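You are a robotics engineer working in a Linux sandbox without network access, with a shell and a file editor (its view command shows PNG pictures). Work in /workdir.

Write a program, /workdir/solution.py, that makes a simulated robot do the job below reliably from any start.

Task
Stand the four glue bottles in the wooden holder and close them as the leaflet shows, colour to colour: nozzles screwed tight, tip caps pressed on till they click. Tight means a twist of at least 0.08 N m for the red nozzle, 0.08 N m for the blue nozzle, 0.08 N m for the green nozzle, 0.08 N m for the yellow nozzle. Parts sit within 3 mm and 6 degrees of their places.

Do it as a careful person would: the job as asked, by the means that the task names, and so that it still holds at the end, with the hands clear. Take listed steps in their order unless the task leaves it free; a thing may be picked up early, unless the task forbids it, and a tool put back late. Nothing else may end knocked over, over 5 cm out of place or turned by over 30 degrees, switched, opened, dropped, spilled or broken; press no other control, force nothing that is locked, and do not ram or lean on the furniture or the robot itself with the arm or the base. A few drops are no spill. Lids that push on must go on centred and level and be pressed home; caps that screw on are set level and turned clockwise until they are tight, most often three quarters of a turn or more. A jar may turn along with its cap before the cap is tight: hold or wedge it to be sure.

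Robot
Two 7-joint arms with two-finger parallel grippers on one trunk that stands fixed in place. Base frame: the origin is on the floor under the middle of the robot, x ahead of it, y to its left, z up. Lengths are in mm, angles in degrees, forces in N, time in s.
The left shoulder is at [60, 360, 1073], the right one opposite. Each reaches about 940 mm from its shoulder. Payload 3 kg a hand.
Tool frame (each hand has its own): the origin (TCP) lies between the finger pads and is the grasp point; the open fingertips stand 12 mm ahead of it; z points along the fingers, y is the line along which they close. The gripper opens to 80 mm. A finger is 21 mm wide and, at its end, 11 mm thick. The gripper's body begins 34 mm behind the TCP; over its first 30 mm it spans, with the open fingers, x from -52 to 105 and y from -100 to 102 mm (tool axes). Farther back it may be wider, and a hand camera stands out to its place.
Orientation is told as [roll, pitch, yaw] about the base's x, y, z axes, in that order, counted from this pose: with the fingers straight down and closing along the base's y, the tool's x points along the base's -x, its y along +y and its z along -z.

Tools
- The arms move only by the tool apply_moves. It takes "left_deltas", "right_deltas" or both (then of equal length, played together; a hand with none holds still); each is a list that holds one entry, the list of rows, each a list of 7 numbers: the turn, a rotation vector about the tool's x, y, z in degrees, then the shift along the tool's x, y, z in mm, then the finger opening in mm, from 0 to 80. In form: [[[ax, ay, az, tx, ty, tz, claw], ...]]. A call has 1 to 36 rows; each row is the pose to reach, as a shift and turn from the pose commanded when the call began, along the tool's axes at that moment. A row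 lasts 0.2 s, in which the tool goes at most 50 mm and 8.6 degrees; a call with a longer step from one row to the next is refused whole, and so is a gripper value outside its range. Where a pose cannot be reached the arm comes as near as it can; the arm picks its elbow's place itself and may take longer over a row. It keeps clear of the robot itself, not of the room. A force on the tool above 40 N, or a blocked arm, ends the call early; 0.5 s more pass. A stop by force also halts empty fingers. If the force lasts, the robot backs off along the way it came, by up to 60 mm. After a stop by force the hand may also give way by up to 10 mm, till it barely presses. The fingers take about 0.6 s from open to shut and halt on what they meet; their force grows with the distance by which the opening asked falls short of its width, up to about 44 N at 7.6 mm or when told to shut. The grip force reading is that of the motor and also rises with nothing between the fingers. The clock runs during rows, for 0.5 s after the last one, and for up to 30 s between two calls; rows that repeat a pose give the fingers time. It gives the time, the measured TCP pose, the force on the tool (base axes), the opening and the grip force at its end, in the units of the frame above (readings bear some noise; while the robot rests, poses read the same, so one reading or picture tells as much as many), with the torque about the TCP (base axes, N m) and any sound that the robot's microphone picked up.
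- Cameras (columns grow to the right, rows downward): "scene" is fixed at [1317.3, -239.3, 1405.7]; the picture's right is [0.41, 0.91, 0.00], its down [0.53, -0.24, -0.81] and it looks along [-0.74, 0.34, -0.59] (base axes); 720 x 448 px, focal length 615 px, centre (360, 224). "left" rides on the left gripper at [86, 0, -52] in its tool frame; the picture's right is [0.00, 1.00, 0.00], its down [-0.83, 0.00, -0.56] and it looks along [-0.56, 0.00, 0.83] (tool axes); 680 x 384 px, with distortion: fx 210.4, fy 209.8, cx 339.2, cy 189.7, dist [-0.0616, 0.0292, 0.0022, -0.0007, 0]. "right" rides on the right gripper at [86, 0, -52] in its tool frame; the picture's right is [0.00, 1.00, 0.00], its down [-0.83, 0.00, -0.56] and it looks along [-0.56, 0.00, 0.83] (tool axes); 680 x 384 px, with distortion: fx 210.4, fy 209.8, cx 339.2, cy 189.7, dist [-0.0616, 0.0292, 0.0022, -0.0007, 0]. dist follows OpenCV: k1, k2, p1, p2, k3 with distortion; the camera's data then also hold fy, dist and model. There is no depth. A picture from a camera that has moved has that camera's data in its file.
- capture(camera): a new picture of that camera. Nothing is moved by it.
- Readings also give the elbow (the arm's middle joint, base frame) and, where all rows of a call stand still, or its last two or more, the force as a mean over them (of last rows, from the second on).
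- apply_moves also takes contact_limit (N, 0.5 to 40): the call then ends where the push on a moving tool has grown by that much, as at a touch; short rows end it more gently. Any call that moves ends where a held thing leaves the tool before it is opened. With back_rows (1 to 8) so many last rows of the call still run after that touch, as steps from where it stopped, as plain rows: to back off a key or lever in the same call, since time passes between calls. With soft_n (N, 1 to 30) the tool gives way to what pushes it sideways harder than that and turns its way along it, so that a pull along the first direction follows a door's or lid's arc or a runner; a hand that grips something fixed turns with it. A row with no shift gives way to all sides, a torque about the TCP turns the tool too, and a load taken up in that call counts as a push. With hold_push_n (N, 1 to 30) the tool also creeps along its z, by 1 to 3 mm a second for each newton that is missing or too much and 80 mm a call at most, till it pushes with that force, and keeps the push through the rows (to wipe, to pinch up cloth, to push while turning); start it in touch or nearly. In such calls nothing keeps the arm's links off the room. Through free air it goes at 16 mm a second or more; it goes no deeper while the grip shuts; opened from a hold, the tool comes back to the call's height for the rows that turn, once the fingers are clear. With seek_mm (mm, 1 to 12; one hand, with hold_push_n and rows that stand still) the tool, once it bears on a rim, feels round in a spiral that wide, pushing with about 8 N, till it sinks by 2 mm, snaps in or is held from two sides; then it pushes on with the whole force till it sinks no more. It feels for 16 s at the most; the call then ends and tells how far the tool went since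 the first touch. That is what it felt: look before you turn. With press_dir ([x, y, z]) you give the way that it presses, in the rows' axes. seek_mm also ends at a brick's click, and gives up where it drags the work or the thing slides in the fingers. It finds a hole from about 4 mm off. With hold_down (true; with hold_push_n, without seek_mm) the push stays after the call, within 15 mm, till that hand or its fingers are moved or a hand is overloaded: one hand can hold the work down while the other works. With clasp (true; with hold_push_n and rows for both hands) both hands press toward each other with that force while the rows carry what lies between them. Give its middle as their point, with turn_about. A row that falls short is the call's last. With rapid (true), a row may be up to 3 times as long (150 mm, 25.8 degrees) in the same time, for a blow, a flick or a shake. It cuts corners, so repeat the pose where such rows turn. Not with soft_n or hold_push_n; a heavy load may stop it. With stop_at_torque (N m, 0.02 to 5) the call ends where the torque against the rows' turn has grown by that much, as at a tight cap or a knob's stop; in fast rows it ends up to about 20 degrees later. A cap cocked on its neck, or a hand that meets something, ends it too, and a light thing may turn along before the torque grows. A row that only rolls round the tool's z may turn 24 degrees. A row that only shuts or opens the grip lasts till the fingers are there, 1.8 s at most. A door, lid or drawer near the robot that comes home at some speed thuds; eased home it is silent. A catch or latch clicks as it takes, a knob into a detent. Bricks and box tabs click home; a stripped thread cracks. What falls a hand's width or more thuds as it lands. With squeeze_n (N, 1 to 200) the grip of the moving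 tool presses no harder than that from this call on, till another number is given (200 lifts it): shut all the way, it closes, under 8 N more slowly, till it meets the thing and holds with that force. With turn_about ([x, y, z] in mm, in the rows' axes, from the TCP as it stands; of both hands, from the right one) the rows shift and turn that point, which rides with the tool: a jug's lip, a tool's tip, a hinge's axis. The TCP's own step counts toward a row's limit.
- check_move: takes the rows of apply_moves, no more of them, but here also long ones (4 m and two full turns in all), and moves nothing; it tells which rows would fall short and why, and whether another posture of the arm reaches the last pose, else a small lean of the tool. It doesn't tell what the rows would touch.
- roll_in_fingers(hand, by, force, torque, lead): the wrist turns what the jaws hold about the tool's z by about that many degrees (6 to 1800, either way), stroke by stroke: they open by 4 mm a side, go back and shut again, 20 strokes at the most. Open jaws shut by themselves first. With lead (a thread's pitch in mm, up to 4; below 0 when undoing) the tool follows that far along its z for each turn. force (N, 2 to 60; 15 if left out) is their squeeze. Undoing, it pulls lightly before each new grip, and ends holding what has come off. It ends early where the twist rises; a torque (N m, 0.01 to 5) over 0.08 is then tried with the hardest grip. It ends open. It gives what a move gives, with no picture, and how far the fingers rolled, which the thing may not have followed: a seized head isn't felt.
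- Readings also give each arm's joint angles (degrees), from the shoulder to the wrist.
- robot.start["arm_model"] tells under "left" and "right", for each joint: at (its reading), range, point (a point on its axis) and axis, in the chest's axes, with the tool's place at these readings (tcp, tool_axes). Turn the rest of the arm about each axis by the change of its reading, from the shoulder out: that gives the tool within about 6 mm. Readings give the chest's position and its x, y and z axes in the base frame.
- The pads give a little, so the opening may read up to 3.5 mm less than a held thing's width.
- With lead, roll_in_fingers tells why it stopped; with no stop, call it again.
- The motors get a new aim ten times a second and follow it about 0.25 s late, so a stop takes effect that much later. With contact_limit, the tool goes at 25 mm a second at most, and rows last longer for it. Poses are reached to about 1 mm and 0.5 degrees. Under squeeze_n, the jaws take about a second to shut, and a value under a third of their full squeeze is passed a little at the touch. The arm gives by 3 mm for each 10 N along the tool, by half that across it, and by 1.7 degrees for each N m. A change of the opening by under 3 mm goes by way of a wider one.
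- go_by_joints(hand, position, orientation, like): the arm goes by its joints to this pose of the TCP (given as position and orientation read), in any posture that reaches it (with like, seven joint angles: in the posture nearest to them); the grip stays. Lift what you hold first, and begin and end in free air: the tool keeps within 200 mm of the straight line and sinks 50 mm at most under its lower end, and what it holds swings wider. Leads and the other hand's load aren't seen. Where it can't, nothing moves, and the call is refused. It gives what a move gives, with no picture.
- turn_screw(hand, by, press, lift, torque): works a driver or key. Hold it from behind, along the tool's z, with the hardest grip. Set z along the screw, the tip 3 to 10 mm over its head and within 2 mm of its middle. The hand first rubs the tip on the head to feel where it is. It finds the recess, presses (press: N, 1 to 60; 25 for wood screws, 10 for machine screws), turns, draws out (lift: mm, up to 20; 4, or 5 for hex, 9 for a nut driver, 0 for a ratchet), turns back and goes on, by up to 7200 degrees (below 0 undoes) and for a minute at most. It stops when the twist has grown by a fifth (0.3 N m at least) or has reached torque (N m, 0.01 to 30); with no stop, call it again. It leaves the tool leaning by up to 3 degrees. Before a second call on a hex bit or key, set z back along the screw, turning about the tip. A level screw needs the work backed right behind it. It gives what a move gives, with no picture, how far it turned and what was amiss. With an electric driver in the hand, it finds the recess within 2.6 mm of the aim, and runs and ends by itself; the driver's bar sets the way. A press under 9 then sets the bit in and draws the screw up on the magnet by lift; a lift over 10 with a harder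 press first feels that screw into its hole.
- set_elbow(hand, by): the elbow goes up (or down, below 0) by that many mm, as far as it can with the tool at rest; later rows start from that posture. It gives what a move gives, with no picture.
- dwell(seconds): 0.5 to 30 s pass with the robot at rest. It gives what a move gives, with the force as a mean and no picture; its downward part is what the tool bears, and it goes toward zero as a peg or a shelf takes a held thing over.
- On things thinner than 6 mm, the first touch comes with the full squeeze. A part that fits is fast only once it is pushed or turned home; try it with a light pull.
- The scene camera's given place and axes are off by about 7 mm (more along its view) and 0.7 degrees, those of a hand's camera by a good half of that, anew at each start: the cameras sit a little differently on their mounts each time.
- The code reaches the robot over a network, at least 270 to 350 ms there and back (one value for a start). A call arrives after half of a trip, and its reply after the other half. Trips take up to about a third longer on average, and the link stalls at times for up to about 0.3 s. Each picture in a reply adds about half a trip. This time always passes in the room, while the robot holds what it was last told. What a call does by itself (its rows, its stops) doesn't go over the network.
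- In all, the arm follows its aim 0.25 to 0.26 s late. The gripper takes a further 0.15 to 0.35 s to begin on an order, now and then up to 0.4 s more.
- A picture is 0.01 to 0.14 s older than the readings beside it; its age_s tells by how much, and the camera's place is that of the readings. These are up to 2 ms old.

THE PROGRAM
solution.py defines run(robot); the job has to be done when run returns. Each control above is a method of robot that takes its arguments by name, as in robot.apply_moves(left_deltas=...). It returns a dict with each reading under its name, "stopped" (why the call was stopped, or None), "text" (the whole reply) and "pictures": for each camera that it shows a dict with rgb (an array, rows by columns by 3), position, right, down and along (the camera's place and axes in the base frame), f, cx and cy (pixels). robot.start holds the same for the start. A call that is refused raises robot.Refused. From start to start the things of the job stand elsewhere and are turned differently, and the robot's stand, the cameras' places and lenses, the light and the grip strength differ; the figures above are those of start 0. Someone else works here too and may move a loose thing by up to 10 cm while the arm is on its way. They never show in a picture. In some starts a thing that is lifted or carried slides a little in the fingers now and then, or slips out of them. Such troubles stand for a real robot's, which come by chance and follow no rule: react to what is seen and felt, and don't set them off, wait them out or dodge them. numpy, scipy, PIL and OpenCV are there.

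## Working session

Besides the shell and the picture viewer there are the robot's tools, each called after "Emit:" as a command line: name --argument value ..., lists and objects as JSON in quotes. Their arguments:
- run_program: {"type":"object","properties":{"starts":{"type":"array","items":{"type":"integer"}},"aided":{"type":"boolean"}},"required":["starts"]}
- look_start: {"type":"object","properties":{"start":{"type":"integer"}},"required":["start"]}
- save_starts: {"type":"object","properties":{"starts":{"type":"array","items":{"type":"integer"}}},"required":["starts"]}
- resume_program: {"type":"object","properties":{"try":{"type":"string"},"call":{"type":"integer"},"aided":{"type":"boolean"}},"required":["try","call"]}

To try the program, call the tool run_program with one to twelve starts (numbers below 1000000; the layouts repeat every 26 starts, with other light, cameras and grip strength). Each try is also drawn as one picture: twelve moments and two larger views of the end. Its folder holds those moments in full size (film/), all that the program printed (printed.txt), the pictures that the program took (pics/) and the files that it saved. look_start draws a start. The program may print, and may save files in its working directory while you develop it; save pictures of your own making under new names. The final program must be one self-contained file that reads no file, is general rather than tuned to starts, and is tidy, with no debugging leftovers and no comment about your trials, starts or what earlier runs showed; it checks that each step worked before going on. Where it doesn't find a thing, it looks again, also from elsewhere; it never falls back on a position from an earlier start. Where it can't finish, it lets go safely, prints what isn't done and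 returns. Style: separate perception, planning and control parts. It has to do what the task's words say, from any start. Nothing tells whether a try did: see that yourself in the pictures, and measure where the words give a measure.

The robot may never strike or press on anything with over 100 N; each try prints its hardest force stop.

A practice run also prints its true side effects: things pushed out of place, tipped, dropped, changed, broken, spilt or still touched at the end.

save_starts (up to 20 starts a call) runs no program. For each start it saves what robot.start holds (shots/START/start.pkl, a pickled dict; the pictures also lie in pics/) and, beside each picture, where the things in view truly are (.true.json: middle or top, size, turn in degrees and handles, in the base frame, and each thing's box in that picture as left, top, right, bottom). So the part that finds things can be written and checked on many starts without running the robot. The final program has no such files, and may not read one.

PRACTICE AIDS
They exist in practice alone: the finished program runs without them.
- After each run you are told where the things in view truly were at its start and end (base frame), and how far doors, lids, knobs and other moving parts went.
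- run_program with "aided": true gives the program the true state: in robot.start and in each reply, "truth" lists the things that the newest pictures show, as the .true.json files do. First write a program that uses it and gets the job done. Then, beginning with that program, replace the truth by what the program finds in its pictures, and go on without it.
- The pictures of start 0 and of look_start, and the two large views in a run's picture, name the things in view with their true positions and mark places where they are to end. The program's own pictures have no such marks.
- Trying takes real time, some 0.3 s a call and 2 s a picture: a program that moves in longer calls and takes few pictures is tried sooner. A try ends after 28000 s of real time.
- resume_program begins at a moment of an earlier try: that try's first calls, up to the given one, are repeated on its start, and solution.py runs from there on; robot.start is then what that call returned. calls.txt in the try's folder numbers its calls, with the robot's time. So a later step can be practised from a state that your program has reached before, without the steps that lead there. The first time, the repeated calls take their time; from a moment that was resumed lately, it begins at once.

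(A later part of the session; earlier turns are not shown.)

```bash
cd /workdir && cat src/d_holder.py src/e_shapes.py src/f_search.py
```

```text
# ======================================================================================================================
# Perception: the holder, and the cameras' mounts
# ======================================================================================================================

@dataclass
class Holder:
    frame: Frame
    order: tuple

    @property
    def table(self):
        return float(self.frame.p[2])

    def pocket(self, colour):
        """The frame of a bottle that stands in the pocket of this colour."""
        return self.frame @ Frame.upright(POCKET_X[self.order.index(colour)], 0.0, HOLDER_PLATE[2], 90.0)

    @property
    def solids(self):
        return [Solid.box(size * (-0.5, -0.5, 0), size * (0.5, 0.5, 1)).at(self.frame)
                for size in (HOLDER_SIZE, HOLDER_PLATE)]

    def edges(self, eye):
        """The edges of the pockets' mouths and of the colour marks, and the top's outline against the table."""
        (length, width, top), (short, long) = HOLDER_SIZE * (0.5, 0.5, 1), POCKET_SIZE / 2
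        pieces = []
        for x, colour in zip(POCKET_X, self.order):
            pieces.append(Edges.line((x - short, long, top), (x + short, long, top), (0, 1, 0), CHANNELS["dark"], 5))
            for side in (-1, 1):
                at = x + side * short
                pieces.append(Edges.line((at, -long, top), (at, long, top), (side, 0, 0), CHANNELS["dark"], 8))
                pieces.append(Edges.line((at, MARK_Y[0], top), (at, MARK_Y[1], top), (side, 0, 0), CHANNELS[colour], 2))
            pieces.append(Edges.line((x - short, MARK_Y[1], top), (x + short, MARK_Y[1], top), (0, 1, 0),
                                     CHANNELS[colour], 4))
        for x in (POCKET_X[:-1] + POCKET_X[1:]) / 2:
            for side in (-1, 1):
                if side * eye[1] < width - 10:
                    pieces.append(Edges.line((x - short, side * width, top), (x + short, side * width, top),
                                             (0, side, 0), CHANNELS["wood"], 5))
        return Edges.join(pieces)


def holder_guesses(view):
    """Poses (x, y, z, yaw) that put two of the holder's marks on two coloured patches of the picture."""
    patches = [(colour, uv) for colour in COLOURS for uv in view.blobs(colour)]
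    if len(patches) < 2:
        return np.zeros((0, 4))
    rays = view.rays([uv for _, uv in patches])
    names = np.array([colour for colour, _ in patches])[rays[:, 2] < -0.25]
    rays = rays[rays[:, 2] < -0.25]
    spread = rays[:, :2] / -rays[:, 2:]
    first, second = np.nonzero(names[:, None] != names)
    gap = spread[second] - spread[first]
    guesses = []
    for i, j in ((0, 3), (0, 2), (1, 3)):
        drop = (POCKET_X[j] - POCKET_X[i]) / np.maximum(np.linalg.norm(gap, axis=1), 1e-6)
        along = unit(gap)
        middle = (view.camera.p[:2] + drop[:, None] * spread[first] - POCKET_X[i] * along
                  - np.mean(MARK_Y) * along[:, ::-1] * (-1, 1))
        guesses.append(np.c_[middle, view.camera.p[2] - drop - HOLDER_SIZE[2],
                             np.degrees(np.arctan2(along[:, 1], along[:, 0]))])
    guesses = np.vstack(guesses)
    return guesses[(np.abs(guesses[:, 2] - 750) < 150) & (np.linalg.norm(guesses[:, :2], axis=1) < 1100)]


def spot_holder(view):
    """The likeliest holder in one picture, as a fit, or None."""
    guesses = holder_guesses(view)
    if not len(guesses):
        return None
    cos, sin = (f(np.radians(guesses[:, 3:])) for f in (np.cos, np.sin))

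    def read(image, xs, ys):
        x, y = (grid.ravel() for grid in np.meshgrid(xs, ys, indexing="ij"))
        points = np.stack([cos * x - sin * y, sin * x + cos * y, 0 * cos * x + HOLDER_SIZE[2]], -1)
        return sample(image, view.project(points + guesses[:, None, :3]))

    walls, rail = POCKET_X[:-1] + 32, [np.mean(MARK_Y)]
    marks = np.stack([read(view.colour[colour], (POCKET_X[:, None] + (-9, 0, 9)).ravel(), rail)
                      .reshape(-1, 4, 3).mean(2) for colour in COLOURS], 2)
    orders = np.array(list(itertools.permutations(range(4))))
    match = marks[:, np.arange(4), orders].mean(2)
    wood = np.c_[read(view.colour["wood"], walls, (-36, -15, 15)), read(view.colour["wood"], POCKET_X, [36])].mean(1)
    value = view.colour["bright"]
    hollow = ramp(read(value, POCKET_X, (-15, 15)).mean(1) / (read(value, walls, (-15, 15)).mean(1) + 1e-3), 1.0, 0.6)
    score = match.max(1) * wood * (0.3 + 0.7 * hollow)
    best = None
    for k in np.argsort(-score)[:3]:
        if score[k] > 0.12:
            holder = Holder(Frame.upright(*guesses[k]), tuple(COLOURS[c] for c in orders[match[k].argmax()]))
            fit = fit_model(holder, holder.frame, [view], (30, 30, 30, 0.3, 0.3, 10), (), (7.0, 5.0, 3.0, 2.0, 1.5))
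            if fit.agreement > 0.45 and (best is None or fit.agreement > best[1].agreement):
                best = Holder(fit.frame, holder.order), fit
    return best


def calibrate(views):
    """Finds the holder, if it shows, together with the cameras' true mounts, from pictures at different hand poses."""
    spotted = [found for found in map(spot_holder, views) if found]
    if not spotted:
        return None
    holder = max(spotted, key=lambda found: found[1].agreement)[0]
    middle = np.median([found.frame.p for found, _ in spotted], axis=0)
    holder = Holder(Frame.upright(*middle, holder.frame.yaw), holder.order)
    traces = [fit.traces[0] for found, fit in spotted if np.linalg.norm(found.frame.p - middle) < 40]
    mounts = list(dict.fromkeys(view.mount for view in views))
    spread = np.r_[30.0, 30.0, 30.0, 5.0, np.tile([4.0, 4.0, 4.0, 0.5, 0.5, 0.5], len(mounts))]
    origin = holder.frame

    def unpack(values):
        for mount, change in zip(mounts, values[4:].reshape(-1, 6)):
            mount.error = Frame.step(change)
        return origin @ Frame.upright(*values[:4])

    def misses(values):
        frame = unpack(values)
        return np.concatenate([trace.misses(frame) for trace in traces])

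    values = None
    for scale, reach in ((4.0, 0), (1.0, 2.5), (0.6, 1.5), (0.4, 0)):
        values = solve_robustly(misses, np.concatenate([trace.weights for trace in traces]), spread, scale, values)
        holder = Holder(unpack(values), holder.order)
        if reach:
            traces = [trace_edges(view, holder, holder.frame, reach) for view in views]
    return holder



# ======================================================================================================================
# Perception: the shapes of the parts
# ======================================================================================================================

class Shape:
    """A part as a mesh of rings round its z axis, from the foot up, with some faces painted in its colour."""

    def __init__(self, kind, levels, spacing, painted, pieces):
        self.kind = kind
        coarse = np.array([np.c_[outline, np.full(len(outline), z)] for z, outline in levels])
        self.size = np.ptp(coarse, axis=(0, 1))
        self.solids = [Solid.around(coarse[list(piece), ::2].reshape(-1, 3)) for piece in pieces]
        rings = [coarse[0] * (1e-3, 1e-3, 1), coarse[0]]
        for low, high in zip(coarse, coarse[1:]):
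            rings += list(np.linspace(low, high, int(np.linalg.norm(high - low, axis=1).mean() / spacing) + 2)[1:])
        rings = np.array(rings + [coarse[-1] * (1e-3, 1e-3, 1)])
        beside = np.roll(rings, -1, axis=1)
        across = np.cross(beside[1:] - rings[:-1], rings[1:] - beside[:-1]).reshape(-1, 3)
        self.middles = (rings[:-1] + rings[1:] + beside[:-1] + beside[1:]).reshape(-1, 3) / 4
        self.normals, self.areas = unit(across), np.linalg.norm(across, axis=1) / 2
        self.paint = painted(self.middles)
        self.middle = self.middles[self.paint].mean(0)
        faces = np.arange(len(self.areas)).reshape(-1, rings.shape[1])
        starts = np.vstack([rings[1:-1].reshape(-1, 3), beside[:-1].reshape(-1, 3)])
        ends = np.vstack([beside[1:-1].reshape(-1, 3), beside[1:].reshape(-1, 3)])
        self.seams, self.seam_ways = (starts + ends) / 2, unit(ends - starts)
        self.seam_faces = (np.r_[faces[:-1].ravel(), faces.ravel()],
                           np.r_[faces[1:].ravel(), np.roll(faces, -1, axis=1).ravel()])

    def edges(self, eye, colour):
        """The outline and the borders of the paint, as seen from the eye."""
        facing = (unit(eye - self.middles) * self.normals).sum(1)
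        first, second = self.seam_faces
        outline = (facing[first] > 0) != (facing[second] > 0)
        border = (np.minimum(facing[first], facing[second]) > 0.2) & (self.paint[first] != self.paint[second])
        inner = np.where(np.where(outline, facing[first] > 0, self.paint[first]), first, second)
        outward = np.where(outline[:, None], self.normals[first] + self.normals[second],
                           self.seams - self.middles[inner])
        edges = Edges(self.seams, self.seam_ways, unit(outward), self.paint[inner, None] * np.array(CHANNELS[colour]))
        edges = edges[outline | border]
        for solid in self.solids:
            edges = edges[~solid.hides(edges.points, eye, -0.5)]
        return edges

    @cached_property
    def template(self):
        """Points, normals and kinds: 0 on the paint, 1 on the bare surface, 2 just off the paint's outline."""
        chance = np.random.default_rng(0)
        chosen = [chance.choice(np.nonzero(group)[0], count, p=self.areas[group] / self.areas[group].sum())
                  for group, count in ((self.paint, 70), (~self.paint, 30)) if group.any()]
        faces = np.concatenate(chosen)
        ways = unit(chance.normal(size=(70, 3)))
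        paint = self.middles[self.paint]
        halo = paint[(ways @ paint.T).argmax(1)] + 4.0 * ways
        return (np.vstack([self.middles[faces], halo]), np.vstack([self.normals[faces], ways]),
                np.r_[~self.paint[faces], np.full(len(halo), 2)])


def round_shape(kind, profile, painted_up_to, pieces):
    levels = [(z, circle(radius, 32)[:, :2]) for z, radius in profile]
    return Shape(kind, levels, 3.0, lambda points: points[:, 2] <= painted_up_to, pieces)


def bottle_shape():
    half, power = np.array([28.5, 14.8]), 4.45
    label, panel, band = (20.0, 10.0, 62.1), (16.6, 15.0, 30.7), (29.0, 66.2, 77.8)
    xs = np.r_[half[0] * np.cos(np.radians([0, 2, 8, 17, 28, 40, 52])) ** (2 / power), label[0], panel[0], 11.5, 5.5]
    quarter = np.c_[xs, half[1] * np.maximum(1 - (xs / half[0]) ** power, 0) ** (1 / power)]
    side = np.vstack([quarter, (0.0, half[1]), quarter[:0:-1] * (-1, 1)])
    body = np.vstack([side, -side])
    neck = unit(body / half)
    levels = [(0.0, body * (1 - 4.0 / half)), (1.2, body * (1 - 1.2 / half))]
    levels += [(z, body) for z in (4.0, label[1], *panel[1:], label[2], *band[1:], 81.0)]
    levels += [(81.0 + 9.3 * np.sin(a), np.cos(a) * body + (1 - np.cos(a)) * 12.4 * neck) for a in np.radians([30, 60, 90])]
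    levels += [(94.6, 12.4 * neck), (94.7, 10.2 * neck), (106.0, 10.2 * neck)]

    def painted(points):
        x, z = np.abs(points[:, 0]), points[:, 2]
        within = [(x < reach) & (z > low) & (z < high) for reach, low, high in (label, panel, band)]
        return within[0] & ~within[1] | within[2]

    return Shape("bottle", levels, 7.0, painted, [(0, 2, 9, 11, 12), (14, 15)])


BOTTLE = bottle_shape()
NOZZLE = round_shape("nozzle", [(0.0, 14.35), (14.45, 14.3), (14.46, 5.2), (22.0, 5.05), (34.0, 1.7)], 14.46,
                     [(0, 1), (2, 3, 4)])
CAP = round_shape("tip cap", [(0.0, 8.25), (14.0, 8.05), (22.4, 6.6), (24.7, 3.9)], 25.0, [(0, 1, 2, 3)])
SHAPES = (BOTTLE, NOZZLE, CAP)

# How each shape can lie when it has fallen over, as turns from upright.
FALLEN = {BOTTLE: (("x", 90), ("y", 90), ("x", 65), ("x", 110)), NOZZLE: (("y", 90), ("y", 123)),
          CAP: (("y", 90), ("y", 180))}
# Heights of a part's foot over the foot of what it goes on: at the first touch of a miss, set on, and home.
RIM = {BOTTLE: 30.0, NOZZLE: 106.0, CAP: 34.0}
SET = {BOTTLE: 0.0, NOZZLE: 102.0, CAP: 16.0}
HOME = {BOTTLE: 0.0, NOZZLE: 96.0, CAP: 15.0}
THREAD_LEAD = 3.0
NECK_WIDTH = 22.0


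def resting(shape, axes, level):
    """The frame of the shape with these axes that just touches the level."""
    return Frame((level - (shape.seams @ axes.T)[:, 2].min()) * UP, axes)


@dataclass(eq=False)
class Part:
    """One of the things to put together: where it is, if that is known, and how the work on it has gone."""
    shape: Shape
    colour: str
    frame: Frame = None
    last_place: np.ndarray = None
    placed: bool = False
    done: bool = False
    setbacks: int = 0
    failed_grasps: list = field(default_factory=list)

    def __str__(self):
        return f"{self.colour} {self.shape.kind}"

    def edges(self, eye):
        return self.shape.edges(eye, self.colour)

    @property
    def solids(self):
        return [solid.at(self.frame) for solid in self.shape.solids] if self.frame else []

    @property
    def stage(self):
        """The number of parts under it in a finished bottle."""
        return SHAPES.index(self.shape)

    @property
    def fallen(self):
        return self.frame is not None and self.frame.lean > 12

    def forget(self, place=None):
        """Notes that the part is no longer where it was; it was last at this place, if one is given."""
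        self.last_place = self.frame.p if place is None else place
        self.frame, self.placed, self.done = None, False, False


# ======================================================================================================================
# Perception: searching for a part
# ======================================================================================================================

def likeness(part, places, axes, views, solids):
    """For each pose of the part, how well its colour fills its own paint in the views and stays off the rest."""
    points, normals, kinds = part.shape.template
    world = places[:, None] + points @ axes.transpose(0, 2, 1)
    normals = normals @ axes.transpose(0, 2, 1)
    middles = world[:, kinds == 0].mean(1)
    total, weight = np.zeros(len(places)), np.zeros(len(places))
    for view in views:
        sight = view.camera.p - middles
        facing = (normals @ unit(sight)[:, :, None])[..., 0]
        share = np.where(kinds == 2, 0.7 * (np.abs(facing) < 0.3), np.maximum(facing, 0.0))
        uv = view.project(world)
        seen = share * sample(view.open_mask, uv)
        coloured = seen * sample(view.colour[part.colour], uv)
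        on, off = (coloured[:, group].sum(1) / (seen[:, group].sum(1) + 1e-6) for group in (kinds == 0, kinds > 0))
        trust = (seen.sum(1) / share.sum(1)) ** 2 * np.minimum(1.0, 250.0 / np.linalg.norm(sight, axis=1)) ** 2
        trust *= view.shows(middles, solids)
        total, weight = total + trust * (on - off), weight + trust
    return total / (weight + 0.1)


def candidates(part, height, views):
    """Points at this height that the views show in the part's colour."""
    spots = [np.zeros((0, 3))]
    for view in views:
        patches = view.blobs(part.colour)
        if len(patches):
            rays = view.rays(patches)
            rays = rays[rays[:, 2] < -0.3]
            spots.append(view.camera.p + rays * ((height - view.camera.p[2]) / rays[:, 2:]))
    spots = np.vstack(spots)
    return spots[np.unique(np.floor(spots[:, :2] / 6), axis=0, return_index=True)[1]]


def best_apart(shape, middles, axes, scores, count):
    """The numbers of the best poses, leaving out each that is much like a better one."""
    broad = (axes[:, :, None, 0] * axes[:, None, :, 0]).reshape(-1, 9) * (shape is BOTTLE)
    marks = np.c_[middles / shape.size[0] * 2, 1.5 * axes[:, :, 2], 1.5 * broad]
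    chosen, left = [], np.argsort(-scores)
    while len(left) and len(chosen) < count:
        chosen.append(left[0])
        left = left[np.linalg.norm(marks[left] - marks[left[0]], axis=1) > 1]
    return np.array(chosen)


def search(part, rests, views, solids, near, radius):
    """The likeliest few poses of the part round a place, each with its likeness.

    It sets out from the given ways to rest. A single one is kept to; from several, the pose may stray every way.
    """
    shape, chance, loose = part.shape, np.random.default_rng(0), len(rests) > 1
    spins = turn("z", np.arange(0.0, 360.0 if loose else 180.0, 30.0 if loose or shape is BOTTLE else 180.0)[:, None])
    seeds = [(spot, spin @ rest.R) for rest in rests for spot in candidates(part, rest(shape.middle)[2], views)
             if np.linalg.norm((spot - near)[:2]) < radius for spin in spins]
    if not seeds:
        return []
    middles, axes = map(np.array, zip(*seeds))
    shifts, turns = np.array([1, 1, 0.5 * loose]) * shape.size[0] / 6, np.array([0.7 * loose, 0.7 * loose, 1]) * 15.0
    for keep, spread in ((20, 1.0), (12, 0.8), (8, 0.5), (6, 0.3), (5, 0.15), (5, 0.0)):
        places = middles - axes @ shape.middle
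        scores = likeness(part, places, axes, views, solids)
        scores -= np.min([solid.distance(middles) for solid in solids], axis=0) < 3
        best = best_apart(shape, middles, axes, scores, keep)
        found = [(Frame(places[k], axes[k]), float(scores[k])) for k in best]
        parents = np.repeat(best, 16 + 24 * loose)
        strays = spread * chance.normal(size=(2, len(parents), 3))
        middles = np.vstack([middles[best], middles[parents] + shifts * strays[0]])
        axes = np.vstack([axes[best], Rotation.from_rotvec(turns * strays[1], degrees=True).as_matrix() @ axes[parents]])
    return found
```

```bash
cd /workdir && cat src/g_room.py src/h_kin.py
```

```text
# ======================================================================================================================
# Perception: whatever else stands on the table
# ======================================================================================================================

BOARD_HEIGHT = 400.0


def textured_points(views):
    """Points in space, from features that two pictures show alike."""
    sift, found = cv2.SIFT_create(1500, contrastThreshold=0.02), []
    for view in views:
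        grey = cv2.cvtColor(view.rgb, cv2.COLOR_RGB2GRAY)
        keys, descriptors = sift.detectAndCompute(grey, view.open_mask)
        if len(keys) > 1:
            found.append((view.camera.p, view.rays([key.pt for key in keys]), descriptors))
    points = [np.zeros((0, 3))]
    for (eye, rays, descriptors), (other_eye, other_rays, other_descriptors) in itertools.combinations(found, 2):
        pairs = np.array([(best.queryIdx, best.trainIdx) for best, second
                          in cv2.BFMatcher().knnMatch(descriptors, other_descriptors, k=2)
                          if best.distance < 0.8 * second.distance], int).reshape(-1, 2)
        a, b = rays[pairs[:, 0]], other_rays[pairs[:, 1]]
        across = np.cross(a, b)
        sine = np.linalg.norm(across, axis=1) + 1e-9
        reach, other_reach = ((np.cross(other_eye - eye, ray) * across).sum(1) / sine ** 2 for ray in (b, a))
        gap = np.abs(across @ (other_eye - eye)) / sine
        good = (sine > 0.15) & (np.minimum(reach, other_reach) > 60) & (gap < 0.003 * (reach + other_reach))
        points.append((eye + reach[:, None] * a)[good])
    return np.vstack(points)


def standing_boards(points, table):
    """Solids under the flat, upright or leaning things that many of the points lie on, such as the leaflet."""
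    chance, boards = np.random.default_rng(0), []
    points = points[(points[:, 2] > table + 20) & (points[:, 2] < table + BOARD_HEIGHT)]
    while len(points) >= 40:
        corners = points[chance.integers(len(points), size=(600, 3))]
        normals = unit(np.cross(corners[:, 1] - corners[:, 0], corners[:, 2] - corners[:, 0]))
        near = np.abs(normals @ points.T - (normals * corners[:, 0]).sum(1)[:, None]) < 4.0
        near = near[(near.sum(1) * (np.abs(normals[:, 2]) < 0.8) * normals.any(1)).argmax()]
        if near.sum() < 40:
            break
        middle = points[near].mean(0)
        normal = np.linalg.svd(points[near] - middle, full_matrices=False)[2][2]
        along = unit(np.cross(normal, UP))
        slope = np.cross(along, normal)
        ends = np.percentile((points[near] - middle) @ along, (1, 99)) + (-120.0, 120.0)
        levels = (table, table + BOARD_HEIGHT)
        board = Solid.around([middle + end * along + (level - middle[2]) / slope[2] * slope + side * normal
                              for end in ends for level in levels for side in (-3.0, 3.0)]).down_to(table)
        if np.ptp(np.percentile(points[near] @ along, (10, 90))) > 1.5 * BOTTLE.size[0]:
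            boards.append(board)
            near |= board.distance(points) < 15
        points = points[~near]
    return boards


def low_heaps(points, table):
    """Solids round the clusters of points that lie a little over the table."""
    points = points[(points[:, 2] > table + 7) & (points[:, 2] < table + 40)]
    count, labels = connected_components(cdist(points, points) < 30)
    heaps = []
    for cluster in (points[labels == label] for label in range(count)):
        if len(cluster) >= 4 and np.ptp(cluster, axis=0).max() > 15:
            top = (cluster[:, None] + circle(14.0, 8)).reshape(-1, 3) * (1, 1, 0) + (np.median(cluster[:, 2]) + 3) * UP
            heaps.append(Solid.around(np.vstack([top, top * (1, 1, 0) + table * UP])))
    return heaps


# ======================================================================================================================
# Perception: what is known of the whole scene
# ======================================================================================================================

CLEARLY_SEEN = 0.55


class Scene:
    """The holder, the twelve parts and the things that only have to be kept clear of."""

    def __init__(self, holder, views):
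        self.holder, self.table = holder, holder.table
        self.parts = {(shape, colour): Part(shape, colour) for shape in SHAPES for colour in holder.order}
        for part in self.parts.values():
            self.find(part, views, holder.frame.p, 480.0)
        self.standing_room = [part.frame.p for part in self.parts.values() if part.frame]
        points = textured_points(views)
        self.unexplained = points[np.linalg.norm(points - holder.frame.p, axis=1) < 700]
        self.boards, self.heaps = [], []
        self.map_surroundings()

    def map_surroundings(self):
        """Makes boards and heaps of the points in space that belong to none of the known things."""
        for solid in self.solids():
            self.unexplained = self.unexplained[solid.distance(self.unexplained) > 12]
        points = self.unexplained
        self.boards = standing_boards(points, self.table)
        for board in self.boards:
            points = points[board.distance(points) > 15]
        self.heaps = low_heaps(points, self.table)

    def solids(self, *without):
        """The holder and the parts whose places are known."""
        return self.holder.solids + [solid for part in self.parts.values() if part not in without for solid in part.solids]

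    def on_table(self, seat):
        return seat.p[2] < self.table + 1

    def base(self, part):
        """The part that this one goes on; None for a bottle."""
        return None if part.shape is BOTTLE else self.parts[SHAPES[part.stage - 1], part.colour]

    def seat(self, part, heights):
        """The part's frame at one of the heights RIM, SET or HOME over what it goes on."""
        under = self.base(part).frame if self.base(part) else self.holder.pocket(part.colour)
        return Frame.upright(*under((0.0, 0.0, heights[part.shape])), under.yaw)

    def home(self, part):
        """The part's frame when the job is done."""
        height = sum(HOME[shape] for shape in SHAPES[:part.stage + 1])
        return self.holder.pocket(part.colour).shifted(height * UP)

    def refit(self, part, frame, views, shift, rise=0.0, lean=0.0):
        """Fits the part to the views; shift and rise (mm) and lean (degrees) are how far it may be from the frame."""
        spread = (shift, shift, rise, lean, lean, 2 * shift * (part.shape is BOTTLE or frame.lean > 5))
        pivot = Frame.upright(*frame(part.shape.middle))
        return fit_model(part, frame, views, spread, self.solids(part), (6.0, 4.0, 2.5, 1.5), pivot)

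    def find(self, part, views, near, radius, fallen=False):
        """Searches the views for the part round a place, and notes where it is if it shows clearly."""
        standing = [resting(part.shape, np.eye(3), self.table)]
        lying = [resting(part.shape, turn(*how), self.table + height)
                 for how in FALLEN[part.shape] for height in (0.0, HOLDER_SIZE[2])]
        best = (CLEARLY_SEEN, None)
        for rests, play in [(standing, 0.0)] + fallen * [(standing + lying, 6.0)]:
            for frame, score in search(part, rests, views, self.solids(part), near, radius):
                if score > 0.2 and best[0] < 0.75:
                    fit = self.refit(part, frame, views, 4.0, play, 2 * play)
                    merit = fit.agreement + 0.25 * score - 0.01 * play
                    best = max(best, (merit, fit.frame), key=lambda option: option[0])
        part.frame = best[1] or part.frame
        return best[1] is not None

    def find_on_seat(self, part, views):
        """Whether a part whose place is not known sits where it belongs."""
        if self.base(part) is None or self.base(part).done:
            part.frame = self.seat(part, SET)
            part.placed = self.measure_stack(part, views) and self.looks_like(part, views) > 0.2
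            part.frame = part.frame if part.placed else None
        return part.placed

    def looks_like(self, part, views):
        return likeness(part, part.frame.p[None], part.frame.R[None], views, self.solids(part))[0]

    def confirm(self, part, view):
        """Whether the part is about where it was; if so, its place is made exact."""
        fit = self.refit(part, part.frame, [view], 4.0)
        if fit.agreement > 0.45:
            part.frame = fit.frame
        return fit.agreement > 0.45

    def measure_seat(self, part, view):
        """Where the part is to be set, measured afresh in the view; None if what it goes on does not show there."""
        if self.base(part):
            return self.seat(part, SET) if self.measure_stack(self.base(part), [view]) else None
        parts = [solid for other in self.parts.values() for solid in other.solids]
        fit = fit_model(self.holder, self.holder.frame, [view], (0.7, 0.7, 0, 0, 0, 0.2), parts, (2.5, 1.5))
        return Holder(fit.frame, self.holder.order).pocket(part.colour) if fit.agreement > 0.3 else None

    def measure_stack(self, part, views):
        """Measures a part on its seat together with those under it. Tells whether it is there."""
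        base = self.base(part)
        if base:
            proud = self.proud(part)
            self.measure_stack(base, views)
            part.frame = self.seat(part, HOME).shifted(proud * UP)
        fit = self.refit(part, part.frame, views, 0.5 if base else 1.2, 3.0 if base else 0.0)
        if fit.agreement > 0.4:
            part.frame = fit.frame
        return fit.agreement > 0.4

    def proud(self, part):
        """How far the part stands over its home."""
        return float(part.frame.p[2] - self.seat(part, HOME).p[2])

    def follow_moved(self, views):
        """Looks for the loose parts that the views show to be gone from their places."""
        for part in self.parts.values():
            if part.frame and not part.placed:
                points, solids = part.frame(part.shape.template[0][:70]), self.solids(part)
                showing = [view for view in views if np.linalg.norm(part.frame.p - view.camera.p) < 330
                           and view.shows(points, solids).mean() > 0.7]
                if showing and (self.looks_like(part, showing) < 0.1 or len(showing) > 1
                                and self.refit(part, part.frame, showing, 1.0).agreement < 0.4):
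                    self.find(part, views, part.frame.p, 160.0, fallen=len(views) > 1)

    def in_hand(self, part, held, view):
        """The part's frame in the tool's, measured in the view; None if it does not show between the fingers."""
        best, pivot = None, view.tool
        starts = [(0, 0, 0)] + list(itertools.product((0, -7, 7), (0, 7, -5, 14), (0, -15, 15, -30, 30)))[1:]
        for x, z, pitch in starts:
            guess = pivot @ Frame.step((x, 0, z, 0, pitch, 0)) @ held
            fit = fit_model(part, guess, [view], (4.0, 0.7, 2.0, 0.3, 5.0, 0.5), (), (8.0, 5.0, 3.0, 2.0, 1.5), pivot)
            if best is None or fit.agreement > best.agreement:
                best = fit
            if best.agreement > 0.7:
                break
        return view.tool.inverse @ best.frame if best.agreement > 0.45 else None

# ======================================================================================================================
# Planning: what an arm can reach
# ======================================================================================================================

WRIST_RADIUS = 54.0


class Chain:
    """An arm's kinematics, from the model that the robot gives."""

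    def __init__(self, model, chest):
        self.zero = np.array(model["at"], float)
        self.limits = np.array(model["range"], float)
        self.points = chest(model["point"])
        self.axes = unit(np.array(model["axis"], float) @ chest.R.T)
        self.tool = chest @ Frame(np.array(model["tcp"], float),
                                  Rotation.from_matrix(np.array(model["tool_axes"], float).T).as_matrix())
        self.shoulder = self.points[0]
        self.sense = float(np.sign(self.shoulder[1] - chest.p[1]))

    def forward(self, joints):
        """The tool's frame, and a point on each joint's axis with the axis."""
        p, R, axes, points = np.zeros(3), np.eye(3), [], []
        for axis, point, angle in zip(self.axes, self.points, np.radians(joints - self.zero)):
            axes.append(R @ axis)
            points.append(p + R @ point)
            R = R @ cv2.Rodrigues(axis * angle)[0]
            p = points[-1] - R @ point
        return Frame(p, R) @ self.tool, np.array(points), np.array(axes)

    def azimuth(self, point):
        return heading(point - self.shoulder)

    def wound(self, pose, wrist=None):
        """The same pose, its yaw counted as the last joint would wind to it (or has wound, at that angle)."""
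        middle = self.azimuth(pose.p) + self.sense * (self.limits[6].mean() if wrist is None else wrist)
        return HandPose(pose.p, middle + wrap(pose.yaw - middle), pose.tilt)

    def solve(self, pose):
        """The joints of the elbow-up posture at this pose, or None where it is out of reach."""
        wrist = pose.frame((0.0, 0.0, -207.0))
        reach = np.hypot(np.linalg.norm((wrist - self.shoulder)[:2]) - 88, wrist[2] - self.shoulder[2])
        if reach > 725:
            return None
        azimuth = self.azimuth(wrist)
        joints = np.array([-self.sense * azimuth, 25.0, 0.0, 105.0, 0.0, 50.0,
                           self.sense * (self.wound(pose).yaw - azimuth)])
        scale, goal = np.array([1, 1, 1, 5, 5, 5.0]), pose.frame
        for _ in range(25):
            tool, points, axes = self.forward(joints)
            error = np.r_[goal.p - tool.p, np.degrees(cv2.Rodrigues(goal.R @ tool.R.T)[0].ravel())] * scale
            if np.linalg.norm(error) < 0.5:
                return joints
            jacobian = np.vstack([np.radians(np.cross(axes, tool.p - points)).T, axes.T])
            jacobian = np.delete(jacobian * scale[:, None], 2, axis=1)
            step = np.linalg.solve(jacobian.T @ jacobian + 0.05 * np.eye(6), jacobian.T @ error)
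            joints = joints + np.insert(step * min(1.0, 25 / np.abs(step).max()), 2, 0.0)
        return None

    def spare(self, joints):
        """Degrees to spare before a joint's limit, a stretched elbow or a straight wrist; negative if none."""
        if joints is None:
            return -90.0
        return float(min((joints - self.limits[:, 0]).min() - 8, (self.limits[:, 1] - joints).min() - 8,
                         joints[3] - 34, joints[5] - 2))

    def ease(self, pose):
        return self.spare(self.solve(pose))

    def wrist_balls(self, joints):
        """The middles of balls, WRIST_RADIUS in size, that hold the wrist's housing and the forearm."""
        tool, points, _ = self.forward(joints)
        bulge = unit(np.cross(points[5] - tool.p, tool.R[:, 2]))
        forearm = np.linspace(points[5], points[3], 6)[1:4]
        return np.vstack([points[5] + np.outer((-15, 30, 75), bulge), forearm, forearm[0] + 60 * bulge])

    def nearest_easy(self, pose):
        """The pose, drawn towards the shoulder as far as it takes to be within easy reach."""
        inward = unit((self.shoulder - pose.p) * (1, 1, 0))
        for distance in range(0, 240, 20):
            if self.ease(pose.shifted(distance * inward)) > 12:
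                return pose.shifted(distance * inward)
        return None

    @property
    def rest(self):
        """High in front of the own shoulder, out of the other arm's way."""
        return HandPose(self.shoulder + (250.0, 0.0, 330.0), 0.0)


# Wrist angle, tilt, height over the table, and offset of the hand from the spot, along its view and along the holder.
SURVEY = ((80, 15, 230, 0, -70), (35, -12, 175, -50, 40), (-10, 20, 270, -30, 0), (-85, 0, 200, -20, 80),
          (-130, 25, 175, 30, 0), (-170, 5, 220, -20, -70))


def survey_poses(chain, holder):
    """Hand poses from which the holder and the table round it are seen from all sides."""
    for wrist, tilt, height, ahead, along in SURVEY:
        yaw = chain.azimuth(holder.frame.p) + chain.sense * wrist
        spot = holder.frame((along, 0.0, height)) + turn("z", yaw)[:, 0] * ahead
        pose = chain.nearest_easy(HandPose(spot, yaw, tilt))
        if pose:
            yield pose
```

```bash
cd /workdir && cat src/i_plan.py src/j_agenda.py
```

```text
# ======================================================================================================================
# Planning: room for the hand, grasps and routes
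# ======================================================================================================================

GRIP_HEIGHT = {BOTTLE: 86.0, NOZZLE: 16.5, CAP: 16.0}
GRIP_GAP = 15.0
LEAST_GAP = 1.5
AWKWARD = 4.0
HEADROOM = 45.0
# The hand's body in the tool's frame. Boxes: the palm, the block behind it, the camera's bracket and the camera.
HAND_BOXES = (((-33, -101, -140), (33, 102, -34)), ((-54, -17, -98), (-33, 17, -44)),
              ((33, -15, -100), (80, 15, -55)), ((80, -15, -100), (105, 15, -47)))
HAND_BALLS = (((0.0, -53.8, -72.7), 50.5), ((0.0, 52.8, -79.7), 50.5))


@lru_cache(maxsize=None)
def hand_points(opening):
    """Points all over the hand's surface, in the tool's frame."""
    points = [circle(48.0, 30) + z * UP for z in range(-280, -90, 12)]
    for low, high in HAND_BOXES:
        axes = [np.linspace(a, b, (b - a) // 9 + 2) for a, b in zip(low, high)]
        grid = np.stack(np.meshgrid(*axes), -1).reshape(-1, 3)
        points.append(grid[((grid == low) | (grid == high)).any(1)])
    for (middle, radius), angle in itertools.product(HAND_BALLS, np.radians(np.arange(-40, 91, 10))):
        points.append(circle(radius * np.cos(angle), int(36 * np.cos(angle)) + 1) + radius * np.sin(angle) * UP + middle)
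    for solid in finger_solids(opening):
        points += [np.linspace(a, b, 5) for a, b in itertools.combinations(solid.corners, 2)]
    return np.unique(np.vstack(points).round(), axis=0)


class Room:
    """What the hand has to stay clear of. Each solid reaches down to the table, so the way up is always free."""

    def __init__(self, solids, table):
        self.solids = [solid.down_to(table) for solid in solids]
        self.bounds = [(solid.corners.min(0), solid.corners.max(0)) for solid in self.solids]

    def clearance(self, points, radius=0.0):
        """The gap, up to 20 mm, between the nearest solid and balls round the points."""
        gap, low, high = 20.0 + radius, points.min(0), points.max(0)
        for solid, (start, end) in zip(self.solids, self.bounds):
            if gap > 0 and (start - gap < high).all() and (end + gap > low).all():
                gap = solid.distance(points[((points > start - gap) & (points < end + gap)).all(1)]).min(initial=gap)
        return float(gap - radius)


@dataclass
class Grasp:
    """A hand pose round a part, the part's width between the fingers, and how much less sure the hold is."""
    pose: HandPose
    width: float
    cost: float

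    @property
    def opening(self):
        return float(min(round(self.width + GRIP_GAP), 80))


@dataclass
class Move:
    """A way to carry a part: the arm, the grasp, and the seats that the part can then be put on."""
    part: Part
    arm: object
    grasp: Grasp
    seats: list
    cost: float


def grip_lines(part, step):
    """Level lines square to the part's axis: their heights on the axis, headings, the widths there, and costs."""
    axes, size = part.frame.R, part.shape.size
    across = heading(axes[:, 2]) + 90
    if part.shape is not BOTTLE and abs(axes[2, 2]) > 0.97:
        height = GRIP_HEIGHT[part.shape] if axes[2, 2] > 0 else 6.0
        return [(height, line, size[0], 0.0) for line in np.arange(0.0, 180.0, 2 * step)]
    if part.shape is not BOTTLE:
        return [(9.0, across, size[0], 0.0), (18.0, across, size[0], 0.5)]
    if not part.fallen:
        return [(GRIP_HEIGHT[BOTTLE], heading(axes[:, 1]), size[1], 0.0), (78.0, heading(axes[:, 0]), size[0], 3.0)]
    sides = [k for k in (0, 1) if abs(axes[2, k]) < 0.3]
    return [(101.0, across, NECK_WIDTH, 4.0)] + [(height, heading(axes[:, k]), size[k], cost) for k in sides
                                                 for height, cost in ((74.0, 0.0), (52.0, 0.5), (24.0, 1.5))]


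def grasps(part, table, step):
    """The ways, step degrees apart, to take the part from above. Those like one that has failed cost more."""
    tilts = np.arange(-30.0, 53.0, step)
    for (height, line, width, cost), side, tilt in itertools.product(grip_lines(part, step), (-90, 90), tilts):
        lowest = table + 2.5 + FINGERTIP * np.cos(np.radians(tilt)) + 9 * abs(np.sin(np.radians(tilt)))
        point = part.frame((0.0, 0.0, height))
        pose = HandPose(point, line + side, tilt).at_height(max(point[2], lowest))
        unlike = [np.linalg.norm([*(pose.p - failed.p), wrap(pose.yaw - failed.yaw), 2 * (tilt - failed.tilt)])
                  for failed in part.failed_grasps]
        yield Grasp(pose, width, cost + 0.04 * abs(tilt) + 5 * ramp(np.array(unlike), 50.0, 0.0).sum())


def standing_tilt(held):
    """The hand's tilt at which the held part (its frame in the tool's) is upright."""
    return float(np.degrees(np.arctan2(held.R[0, 2], -held.R[2, 2])))


def holding(held, seat, yaw):
    """The hand's pose at this yaw that stands the held part upright on the seat."""
    pose = HandPose(np.zeros(3), yaw, standing_tilt(held))
    return pose.shifted(seat.p - pose.frame(held.p))


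def placings(shape, held, seat):
    """The hand's poses that put the held part on the seat. A seat with a level z is a place to lay it on the table."""
    if seat.lean > 45:
        poses = []
        for tilt in wrap(standing_tilt(held) + np.array([-90.0, 90.0])):
            axis = HandPose(np.zeros(3), 0.0, tilt).frame.R @ held.R[:, 2]
            pose = HandPose(np.zeros(3), heading(seat.R[:, 2]) - heading(axis), tilt)
            lying = resting(shape, pose.frame.R @ held.R, seat.p[2])
            poses.append(pose.shifted(seat.p * (1, 1, 0) + lying.p - pose.frame(held.p)))
        return poses
    if shape is BOTTLE:
        yaws = seat.yaw - (holding(held, seat, 0.0).frame @ held).yaw + np.array([0.0, 180.0])
    else:
        yaws = seat.yaw + np.arange(0.0, 360.0, 30.0)
    return [holding(held, seat, yaw) for yaw in yaws]


class Planner:
    """Chooses how one part is taken and set down."""

    def __init__(self, scene, part, solids=None):
        self.scene, self.part = scene, part
        base = scene.base(part) if part.shape is CAP and solids is None else None
        self.room = Room((solids or scene.solids(part, base)) + scene.boards, scene.table)
        self.heaps = Room(scene.heaps, scene.table)
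        self.base = Room(base.solids if base else [], scene.table)

    def pose_cost(self, chain, pose, opening, held=None):
        """How tight and how strained the pose is; infinite if the hand does not fit or the arm does not reach."""
        hand, table = hand_points(opening), self.scene.table
        points = pose.frame(hand)
        gap = self.room.clearance(points)
        if gap < LEAST_GAP or min(self.base.clearance(points), points[:, 2].min() - table) < LEAST_GAP:
            return np.inf
        if held and any(solid.distance(held.inverse(hand[hand[:, 2] > -70])).min() < LEAST_GAP
                        for solid in self.part.shape.solids):
            return np.inf
        joints = chain.solve(pose)
        if chain.spare(joints) < 0:
            return np.inf
        balls = chain.wrist_balls(joints)
        gap = min(gap, self.room.clearance(balls, WRIST_RADIUS), balls[:, 2].min() - WRIST_RADIUS - table)
        if gap < LEAST_GAP:
            return np.inf
        return (3 * ramp(gap, 15.0, 0.0) ** 2 + 3 * ramp(chain.spare(joints), 30.0, 0.0) ** 2
                + 2 * ramp(self.heaps.clearance(points), 8.0, -8.0))

    def placing(self, chain, held, opening, seats, yaw):
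        """The cheapest way (cost, seat, pose) to put the held part on one of the seats, coming from this yaw."""
        best = (np.inf, None, None)
        for number, seat in enumerate(seats):
            steepest = 92.0 if self.scene.on_table(seat) else 55.0
            options = [chain.wound(pose) for pose in placings(self.part.shape, held, seat) if abs(pose.tilt) < steepest]
            for pose in sorted(options, key=lambda pose: abs(pose.yaw - yaw)):
                cost = 0.1 * number + 0.002 * abs(pose.yaw - yaw) + 0.02 * abs(pose.tilt)
                if cost < best[0]:
                    cost += self.pose_cost(chain, pose, opening, held)
                    best = min(best, (cost, seat, pose), key=lambda option: option[0])
        return best

    def carrying(self, arms, seats=None, steps=(7.5, 2.5)):
        """The cheapest move onto one of the seats, or without seats the cheapest grasp. The first arm is preferred."""
        best, onward = Move(self.part, None, None, seats, np.inf), {}
        for step in steps:
            for grasp in sorted(grasps(self.part, self.scene.table, step), key=lambda grasp: grasp.cost):
                held = grasp.pose.frame.inverse @ self.part.frame
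                hold = (*(held.p / 4).round(), round(standing_tilt(held) / 2),
                        *(held.R[1] * (self.part.shape is BOTTLE)).round())
                for number, arm in enumerate(arms):
                    pose = arm.chain.wound(grasp.pose)
                    cost = grasp.cost + 0.4 * number + 0.001 * abs(pose.yaw - arm.pose.yaw)
                    if cost + onward.get((arm, hold), 0.0) < best.cost:
                        cost += self.pose_cost(arm.chain, pose, grasp.opening, held)
                        if seats is not None and cost < best.cost and (arm, hold) not in onward:
                            onward[arm, hold] = self.placing(arm.chain, held, grasp.opening, seats, pose.yaw)[0]
                        cost += onward.get((arm, hold), 0.0)
                        if cost < best.cost:
                            best = Move(self.part, arm, grasp, seats, cost)
            if best.cost < AWKWARD + 2 * (seats is not None):
                break
        return best

    def next_move(self, arms, aside):
        """The move that gets the part farthest: onto its seat, else upright onto the table, else to lie better."""
        choices = [self.free_seats, lambda: self.lying_seats(arms)]
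        if not aside:
            choices.insert(0, lambda: [self.scene.seat(self.part, SET)])
        moves = (self.carrying(arms, seats) for seats in (choice() for choice in choices) if seats)
        return next((move for move in moves if move.arm), None)

    def adjusted(self, move, before):
        """The move's grasp, now that the part is seen a little off its frame before; None if that no longer fits."""
        now, pose, chain = self.part.frame, move.grasp.pose, move.arm.chain
        spin = heading((now.R @ before.R.T)[:, 0])
        grasp = Grasp(HandPose(now(before.inverse(pose.p)), pose.yaw + spin, pose.tilt), move.grasp.width, 0.0)
        held = grasp.pose.frame.inverse @ now
        return grasp if self.pose_cost(chain, chain.wound(grasp.pose), grasp.opening, held) < np.inf else None

    def from_above(self, arms, point, opening):
        """The arm and the upright pose that suit work at this point best, or None."""
        options = [(0.4 * number + 0.004 * abs(wrist + 45), arm,
                    HandPose(point, arm.chain.azimuth(point) + arm.chain.sense * wrist))
                   for number, arm in enumerate(arms) for wrist in range(-150, 61, 15)]
        costs = [cost + self.pose_cost(arm.chain, pose, opening) for cost, arm, pose in options]
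        return options[int(np.argmin(costs))][1:] if min(costs) < np.inf else None

    def free_spots(self):
        """Places on the bare table among those where parts have stood: roomy ones near the robot first."""
        scene, chosen = self.scene, []
        corners = scene.standing_room + [scene.holder.frame.p]
        spots = [(a + b) / 2 for a, b in itertools.combinations_with_replacement(corners, 2)]
        spots = [spot for spot in spots
                 if min(room.clearance((spot + 3 * UP)[None], 32.0) for room in (self.room, self.heaps)) > 10]

        def hardship(spot):
            room = min(solid.distance(spot + 3 * UP) for solid in scene.holder.solids + scene.boards)
            return np.linalg.norm(spot[:2] - (450.0, 0.0)) - 4 * min(room, 80.0)

        for spot in sorted(spots, key=hardship):
            if len(chosen) < 7 and all(np.linalg.norm(other - spot) > 40 for other in chosen):
                chosen.append(spot)
        return chosen

    def free_seats(self):
        """Frames in which the part could stand on the bare table."""
        yaws = self.scene.holder.frame.yaw + np.array([90.0, 0.0] if self.part.shape is BOTTLE else [0.0])
        return [Frame.upright(*spot[:2], self.scene.table, yaw) for spot in self.free_spots() for yaw in yaws]

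    def lying_seats(self, arms):
        """A few places to lay a fallen part, from which it could be stood up."""
        shape, seats, standing = self.part.shape, [], self.free_seats()
        for spot, yaw in itertools.product(self.free_spots(), np.arange(0.0, 360.0, 45.0)):
            if len(seats) == 4 or not self.part.fallen:
                break
            lying = resting(shape, turn("z", yaw) @ turn("x", 90), self.scene.table)
            trial = Part(shape, self.part.colour, lying.shifted((spot - lying(shape.middle)) * (1, 1, 0)))
            if (min(room.clearance(trial.frame(shape.seams[::7])) for room in (self.room, self.heaps)) > 12 and
                    Planner(self.scene, trial, self.scene.solids(self.part)).carrying(arms, standing, (7.5,)).arm):
                seats.append(Frame(trial.frame.p * (1, 1, 0) + self.scene.table * UP, trial.frame.R))
        return seats


def route(scene, chain, start, goal, load=()):
    """Poses high over all that stands on the table, from above the start to above the goal.

    The arm can go by its joints from each to the next. load holds the corners of what the hand carries.
    """
    points = np.vstack([hand_points(80.0)[::5], (0.0, 0.0, 15.0), *load])
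    goal, boards = chain.wound(goal), Room(scene.boards, scene.table)
    poses = [start.towards(goal, share) for share in np.linspace(0, 1, 7)]
    top = max(scene.table + BOTTLE.size[2], *(solid.corners[:, 2].max() for solid in scene.solids()))
    height = top + HEADROOM + max(-(points @ pose.frame.R.T)[:, 2].min() for pose in poses)
    poses = [pose.at_height(max(pose.p[2], height)) for pose in poses]
    anchor = chain.shoulder + 450.0 * unit((scene.holder.frame.p - chain.shoulder) * (1, 1, 0))

    def clear(frame):
        return frame(points)[:, 2].min() > top + HEADROOM / 2 and boards.clearance(frame(points)) > 12

    def drawn_in(pose):
        options = (pose.shifted(share * (anchor - pose.p) * (1, 1, 0)) for share in np.linspace(0, 1, 8))
        return next((option for option in options if chain.ease(option) > 3 and clear(option.frame)), pose)

    def legs(first, last):
        ends = chain.solve(poses[first]), chain.solve(poses[last])
        if last - first == 1 or all(end is not None for end in ends) and all(
                clear(chain.forward(joints)[0]) for joints in np.linspace(*ends, 9)[1:-1]):
            return [poses[last]]
        middle = (first + last) // 2
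        poses[middle] = drawn_in(poses[middle])
        return legs(first, middle) + legs(middle, last)

    return [poses[0], *legs(0, len(poses) - 1)]


def viewing_poses(scene, chain, point):
    """Hand poses, clear of everything, from which a place on the table is seen from different sides."""
    boards = Room(scene.boards, scene.table)
    for wrist, height in ((0, 210), (-170, 190), (-85, 230), (80, 200), (-40, 280), (-130, 280)):
        yaw = chain.azimuth(point) + chain.sense * wrist
        above = HandPose(point * (1, 1, 0) + (scene.table + height) * UP, yaw, 10.0)
        inward = unit((scene.holder.frame.p - point) * (1, 1, 0))
        options = (chain.nearest_easy(above.shifted(distance * inward)) for distance in (0, 50, 100))
        yield from itertools.islice(
            (pose for pose in options if pose and boards.clearance(pose.frame(hand_points(80.0))) > 15), 1)


# ======================================================================================================================
# Planning: the order of the work
# ======================================================================================================================

MOST_SETBACKS = 7


class Agenda:
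    """Keeps to the leaflet's order: all bottles, then all nozzles, then all tip caps.

    In between it has lost parts looked for, and parts moved aside that the full holder would wall in.
    """

    def __init__(self, scene, arms):
        self.scene, self.arms = scene, arms
        self.later_costs, self.moved_aside = {}, []

    def later_cost(self, part):
        """How hard it will be to grasp a loose part when its turn comes and the holder is full."""
        if (part, part.frame) not in self.later_costs:
            solids = self.scene.holder.solids
            for other in self.scene.parts.values():
                if other.stage > part.stage:
                    solids += other.solids
                elif other is not part:
                    solids += [solid.at(self.scene.home(other)) for solid in other.shape.solids]
            self.later_costs[part, part.frame] = Planner(self.scene, part, solids).carrying(self.arms).cost
        return self.later_costs[part, part.frame]

    def easier_now(self, part):
        return Planner(self.scene, part).carrying(self.arms).cost < self.later_cost(part) - 1.0

    def next_step(self):
        """What to do next and with which part; None if there is nothing more to try."""
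        scene = self.scene
        undone = [part for part in scene.parts.values() if not part.done and part.setbacks < MOST_SETBACKS]
        due = [part for part in undone if scene.base(part) is None or scene.base(part).done]
        if not due:
            return None
        for part in undone:
            if part.frame is None and part.setbacks < 3:
                return "seek", part
        stage = min(part.stage for part in due)
        walled_in = [part for part in undone if part.shape is not BOTTLE and part.frame and not part.placed
                     and self.later_cost(part) > AWKWARD]

        def urgency(part):
            distances = [np.linalg.norm(part.frame.p - other.frame.p) for other in walled_in if part.frame]
            return part.setbacks - 3 * (part.fallen or part.placed), min(distances, default=0.0)

        first = min((part for part in due if part.stage == stage), key=urgency)
        for part in walled_in:
            if part.stage > stage and not first.fallen and self.moved_aside.count(part) < 2 and self.easier_now(part):
                self.moved_aside.append(part)
                return "move_aside", part
        return "assemble", first
```

```bash
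cd /workdir && cat src/k_arm.py; cat src/z_job.py
```

```text
# ======================================================================================================================
# Control: moving one arm
# ======================================================================================================================

MOST_ROWS = 36


class Trouble(Exception):
    """A step did not work."""


class Refusal(Trouble):
    """The robot would not begin a move."""


class Arm:
    """One arm. It keeps track of the commanded pose, from which the robot counts each call's rows."""

    def __init__(self, robot, hand):
        self.robot, self.hand, self.reply = robot, hand, robot.start
        chest = Frame(np.array(robot.start["chest position"], float), np.array(robot.start["chest axes"], float).T)
        self.chain = Chain(robot.start["arm_model"][hand], chest)
        self.mount = Mount(robot.start["pictures"][hand], self.tool)
        self.first_view = View(robot.start["pictures"][hand], self.mount, self.tool, self.opening)
        self.commanded = self.tool
        self.claw = float(np.clip(round(self.opening), 0, 80))
        self.sounds = ""

    def read(self, name):
        return np.array(self.reply[f"{self.hand}_{name}"], float)

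    @property
    def tool(self):
        return Frame(self.read("position"), turn("xyz", self.read("orientation")) @ TOOL_DOWN)

    @property
    def opening(self):
        return float(self.read("opening"))

    @property
    def pose(self):
        return self.chain.wound(HandPose.nearest(self.commanded), self.read("joint angles")[6])

    def call(self, tool, **arguments):
        """Calls one of the robot's tools that move, and keeps its readings and what was heard."""
        try:
            self.reply = tool(**arguments)
        except self.robot.Refused as refusal:
            raise Refusal(f"the robot refused a move of the {self.hand} hand ({refusal})") from refusal
        self.sounds += f"{self.reply.get('heard') or ''} "

    def play(self, frames, **options):
        """Runs through these tool frames, one a row. Gives the reason if the robot stopped early."""
        for first in range(0, len(frames), MOST_ROWS):
            batch = frames[first:first + MOST_ROWS]
            changes = [(self.commanded.inverse @ frame).change for frame in batch]
            rows = [[*map(float, change[3:]), *map(float, change[:3]), float(self.claw)] for change in changes]
            self.call(self.robot.apply_moves, **{f"{self.hand}_deltas": [rows]}, **options)
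            if self.reply["stopped"]:
                self.commanded = self.tool
                return self.reply["stopped"]
            self.commanded = batch[-1]
        return None

    def glide(self, *goals, step=40.0, **options):
        """Moves along straight legs through the poses, slowing down at the end of the last."""
        frames, here = [], self.pose
        for number, goal in enumerate(goals, 1):
            goal = self.chain.wound(goal)
            rows = max(np.linalg.norm(goal.p - here.p) / step,
                       np.hypot(goal.yaw - here.yaw, goal.tilt - here.tilt) / 8.0, 1e-3)
            shares = np.arange(1, np.ceil(rows) + 1) / np.ceil(rows)
            if number == len(goals) and step > 10 and rows > 0.2:
                shares = np.r_[shares[:-1], 1 - np.array([0.4, 0.1, 0.0]) / np.ceil(rows)]
            frames += [here.towards(goal, share).frame for share in shares]
            here = goal
        return self.play(frames, **options)

    def go(self, *goals, **options):
        """A move through free air, which has to arrive."""
        self.glide(*goals, **options)
        self.check_arrival(goals[-1].frame)

    def check_arrival(self, frame):
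        miss = (self.tool.inverse @ frame).change
        if self.reply["stopped"] or np.linalg.norm(miss[:3]) > 8 or np.linalg.norm(miss[3:]) > 3:
            self.commanded = self.tool
            raise Trouble(f"the {self.hand} hand did not arrive ({self.reply['stopped'] or 'out of reach'})")

    def swing(self, goal):
        """A long move by the joints, which ends with the elbow up."""
        joints = self.chain.solve(goal)
        if joints is None:
            self.go(goal)
        else:
            self.go_by_joints(goal.frame, joints, 2)

    def go_by_joints(self, frame, joints, halvings):
        """Where the robot refuses the move, it is made in halves, and in the end in a straight leg."""
        orientation = Rotation.from_matrix(frame.R @ TOOL_DOWN).as_euler("xyz", degrees=True)
        try:
            self.call(self.robot.go_by_joints, hand=self.hand, position=frame.p.tolist(),
                      orientation=orientation.tolist(), like=joints.tolist())
            self.commanded = frame
            self.check_arrival(frame)
        except Refusal:
            if not halvings:
                self.go(HandPose.nearest(frame))
                return
            middle = (self.read("joint angles") + joints) / 2
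            self.go_by_joints(self.chain.forward(middle)[0], middle, halvings - 1)
            self.go_by_joints(frame, joints, halvings - 1)

    def settle(self, pose, tolerance):
        """Goes to the pose, and comes down to it afresh while the hand reads too far to one side."""
        self.go(pose, step=8.0)
        for _ in range(4):
            if np.linalg.norm((self.tool.p - pose.p)[:2]) < tolerance:
                break
            self.go(pose.shifted(2.5 * UP), pose, step=1.3)

    def lower(self, z, step, force):
        """Goes straight down to this height or to a touch. Tells whether it was stopped."""
        return bool(self.glide(self.pose.at_height(z), step=step, contact_limit=force))

    def rise(self, by, step=15.0):
        self.go(self.pose.shifted(by * UP), step=step)

    def jaws(self, opening, **options):
        """Opens or shuts the fingers and waits until they are still."""
        self.claw = opening
        self.play([self.commanded], **options)
        if opening and abs(self.opening - opening) > 3:
            self.wait()

    def wait(self):
        self.play([self.commanded] * 3)

    def roll(self, degrees, **options):
        """Turns what is between the fingers, stroke by stroke. Gives the reason why it stopped."""
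        self.call(self.robot.roll_in_fingers, hand=self.hand, by=degrees, **options)
        self.commanded, self.claw = self.tool, float(np.clip(round(self.opening), 0, 80))
        return self.reply["stopped"] or ""

    def look(self):
        picture = self.robot.capture(camera=self.hand)["pictures"][self.hand]
        return View(picture, self.mount, self.tool, self.opening)


# ======================================================================================================================
# The job
# ======================================================================================================================

def work_through(worker, agenda):
    for skill, part in iter(agenda.next_step, None):
        try:
            getattr(worker, skill)(part)
        except Trouble as trouble:
            print(f"Setback: {trouble}.")
            part.setbacks += 1
            worker.recover()


def run(robot):
    worker = Worker(robot)
    try:
        worker.survey()
        agenda = Agenda(worker.scene, worker.arms)
        work_through(worker, agenda)
        worker.inspect()
        work_through(worker, agenda)
    except Trouble as trouble:
        print(f"Stopped: {trouble}.")
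    finally:
        worker.draw_back()
    left = [str(part) for part in worker.scene.parts.values() if not part.done] if worker.scene else ["everything"]
    print(f"Not done: {', '.join(left)}." if left else "All four bottles stand closed in the holder.")
```

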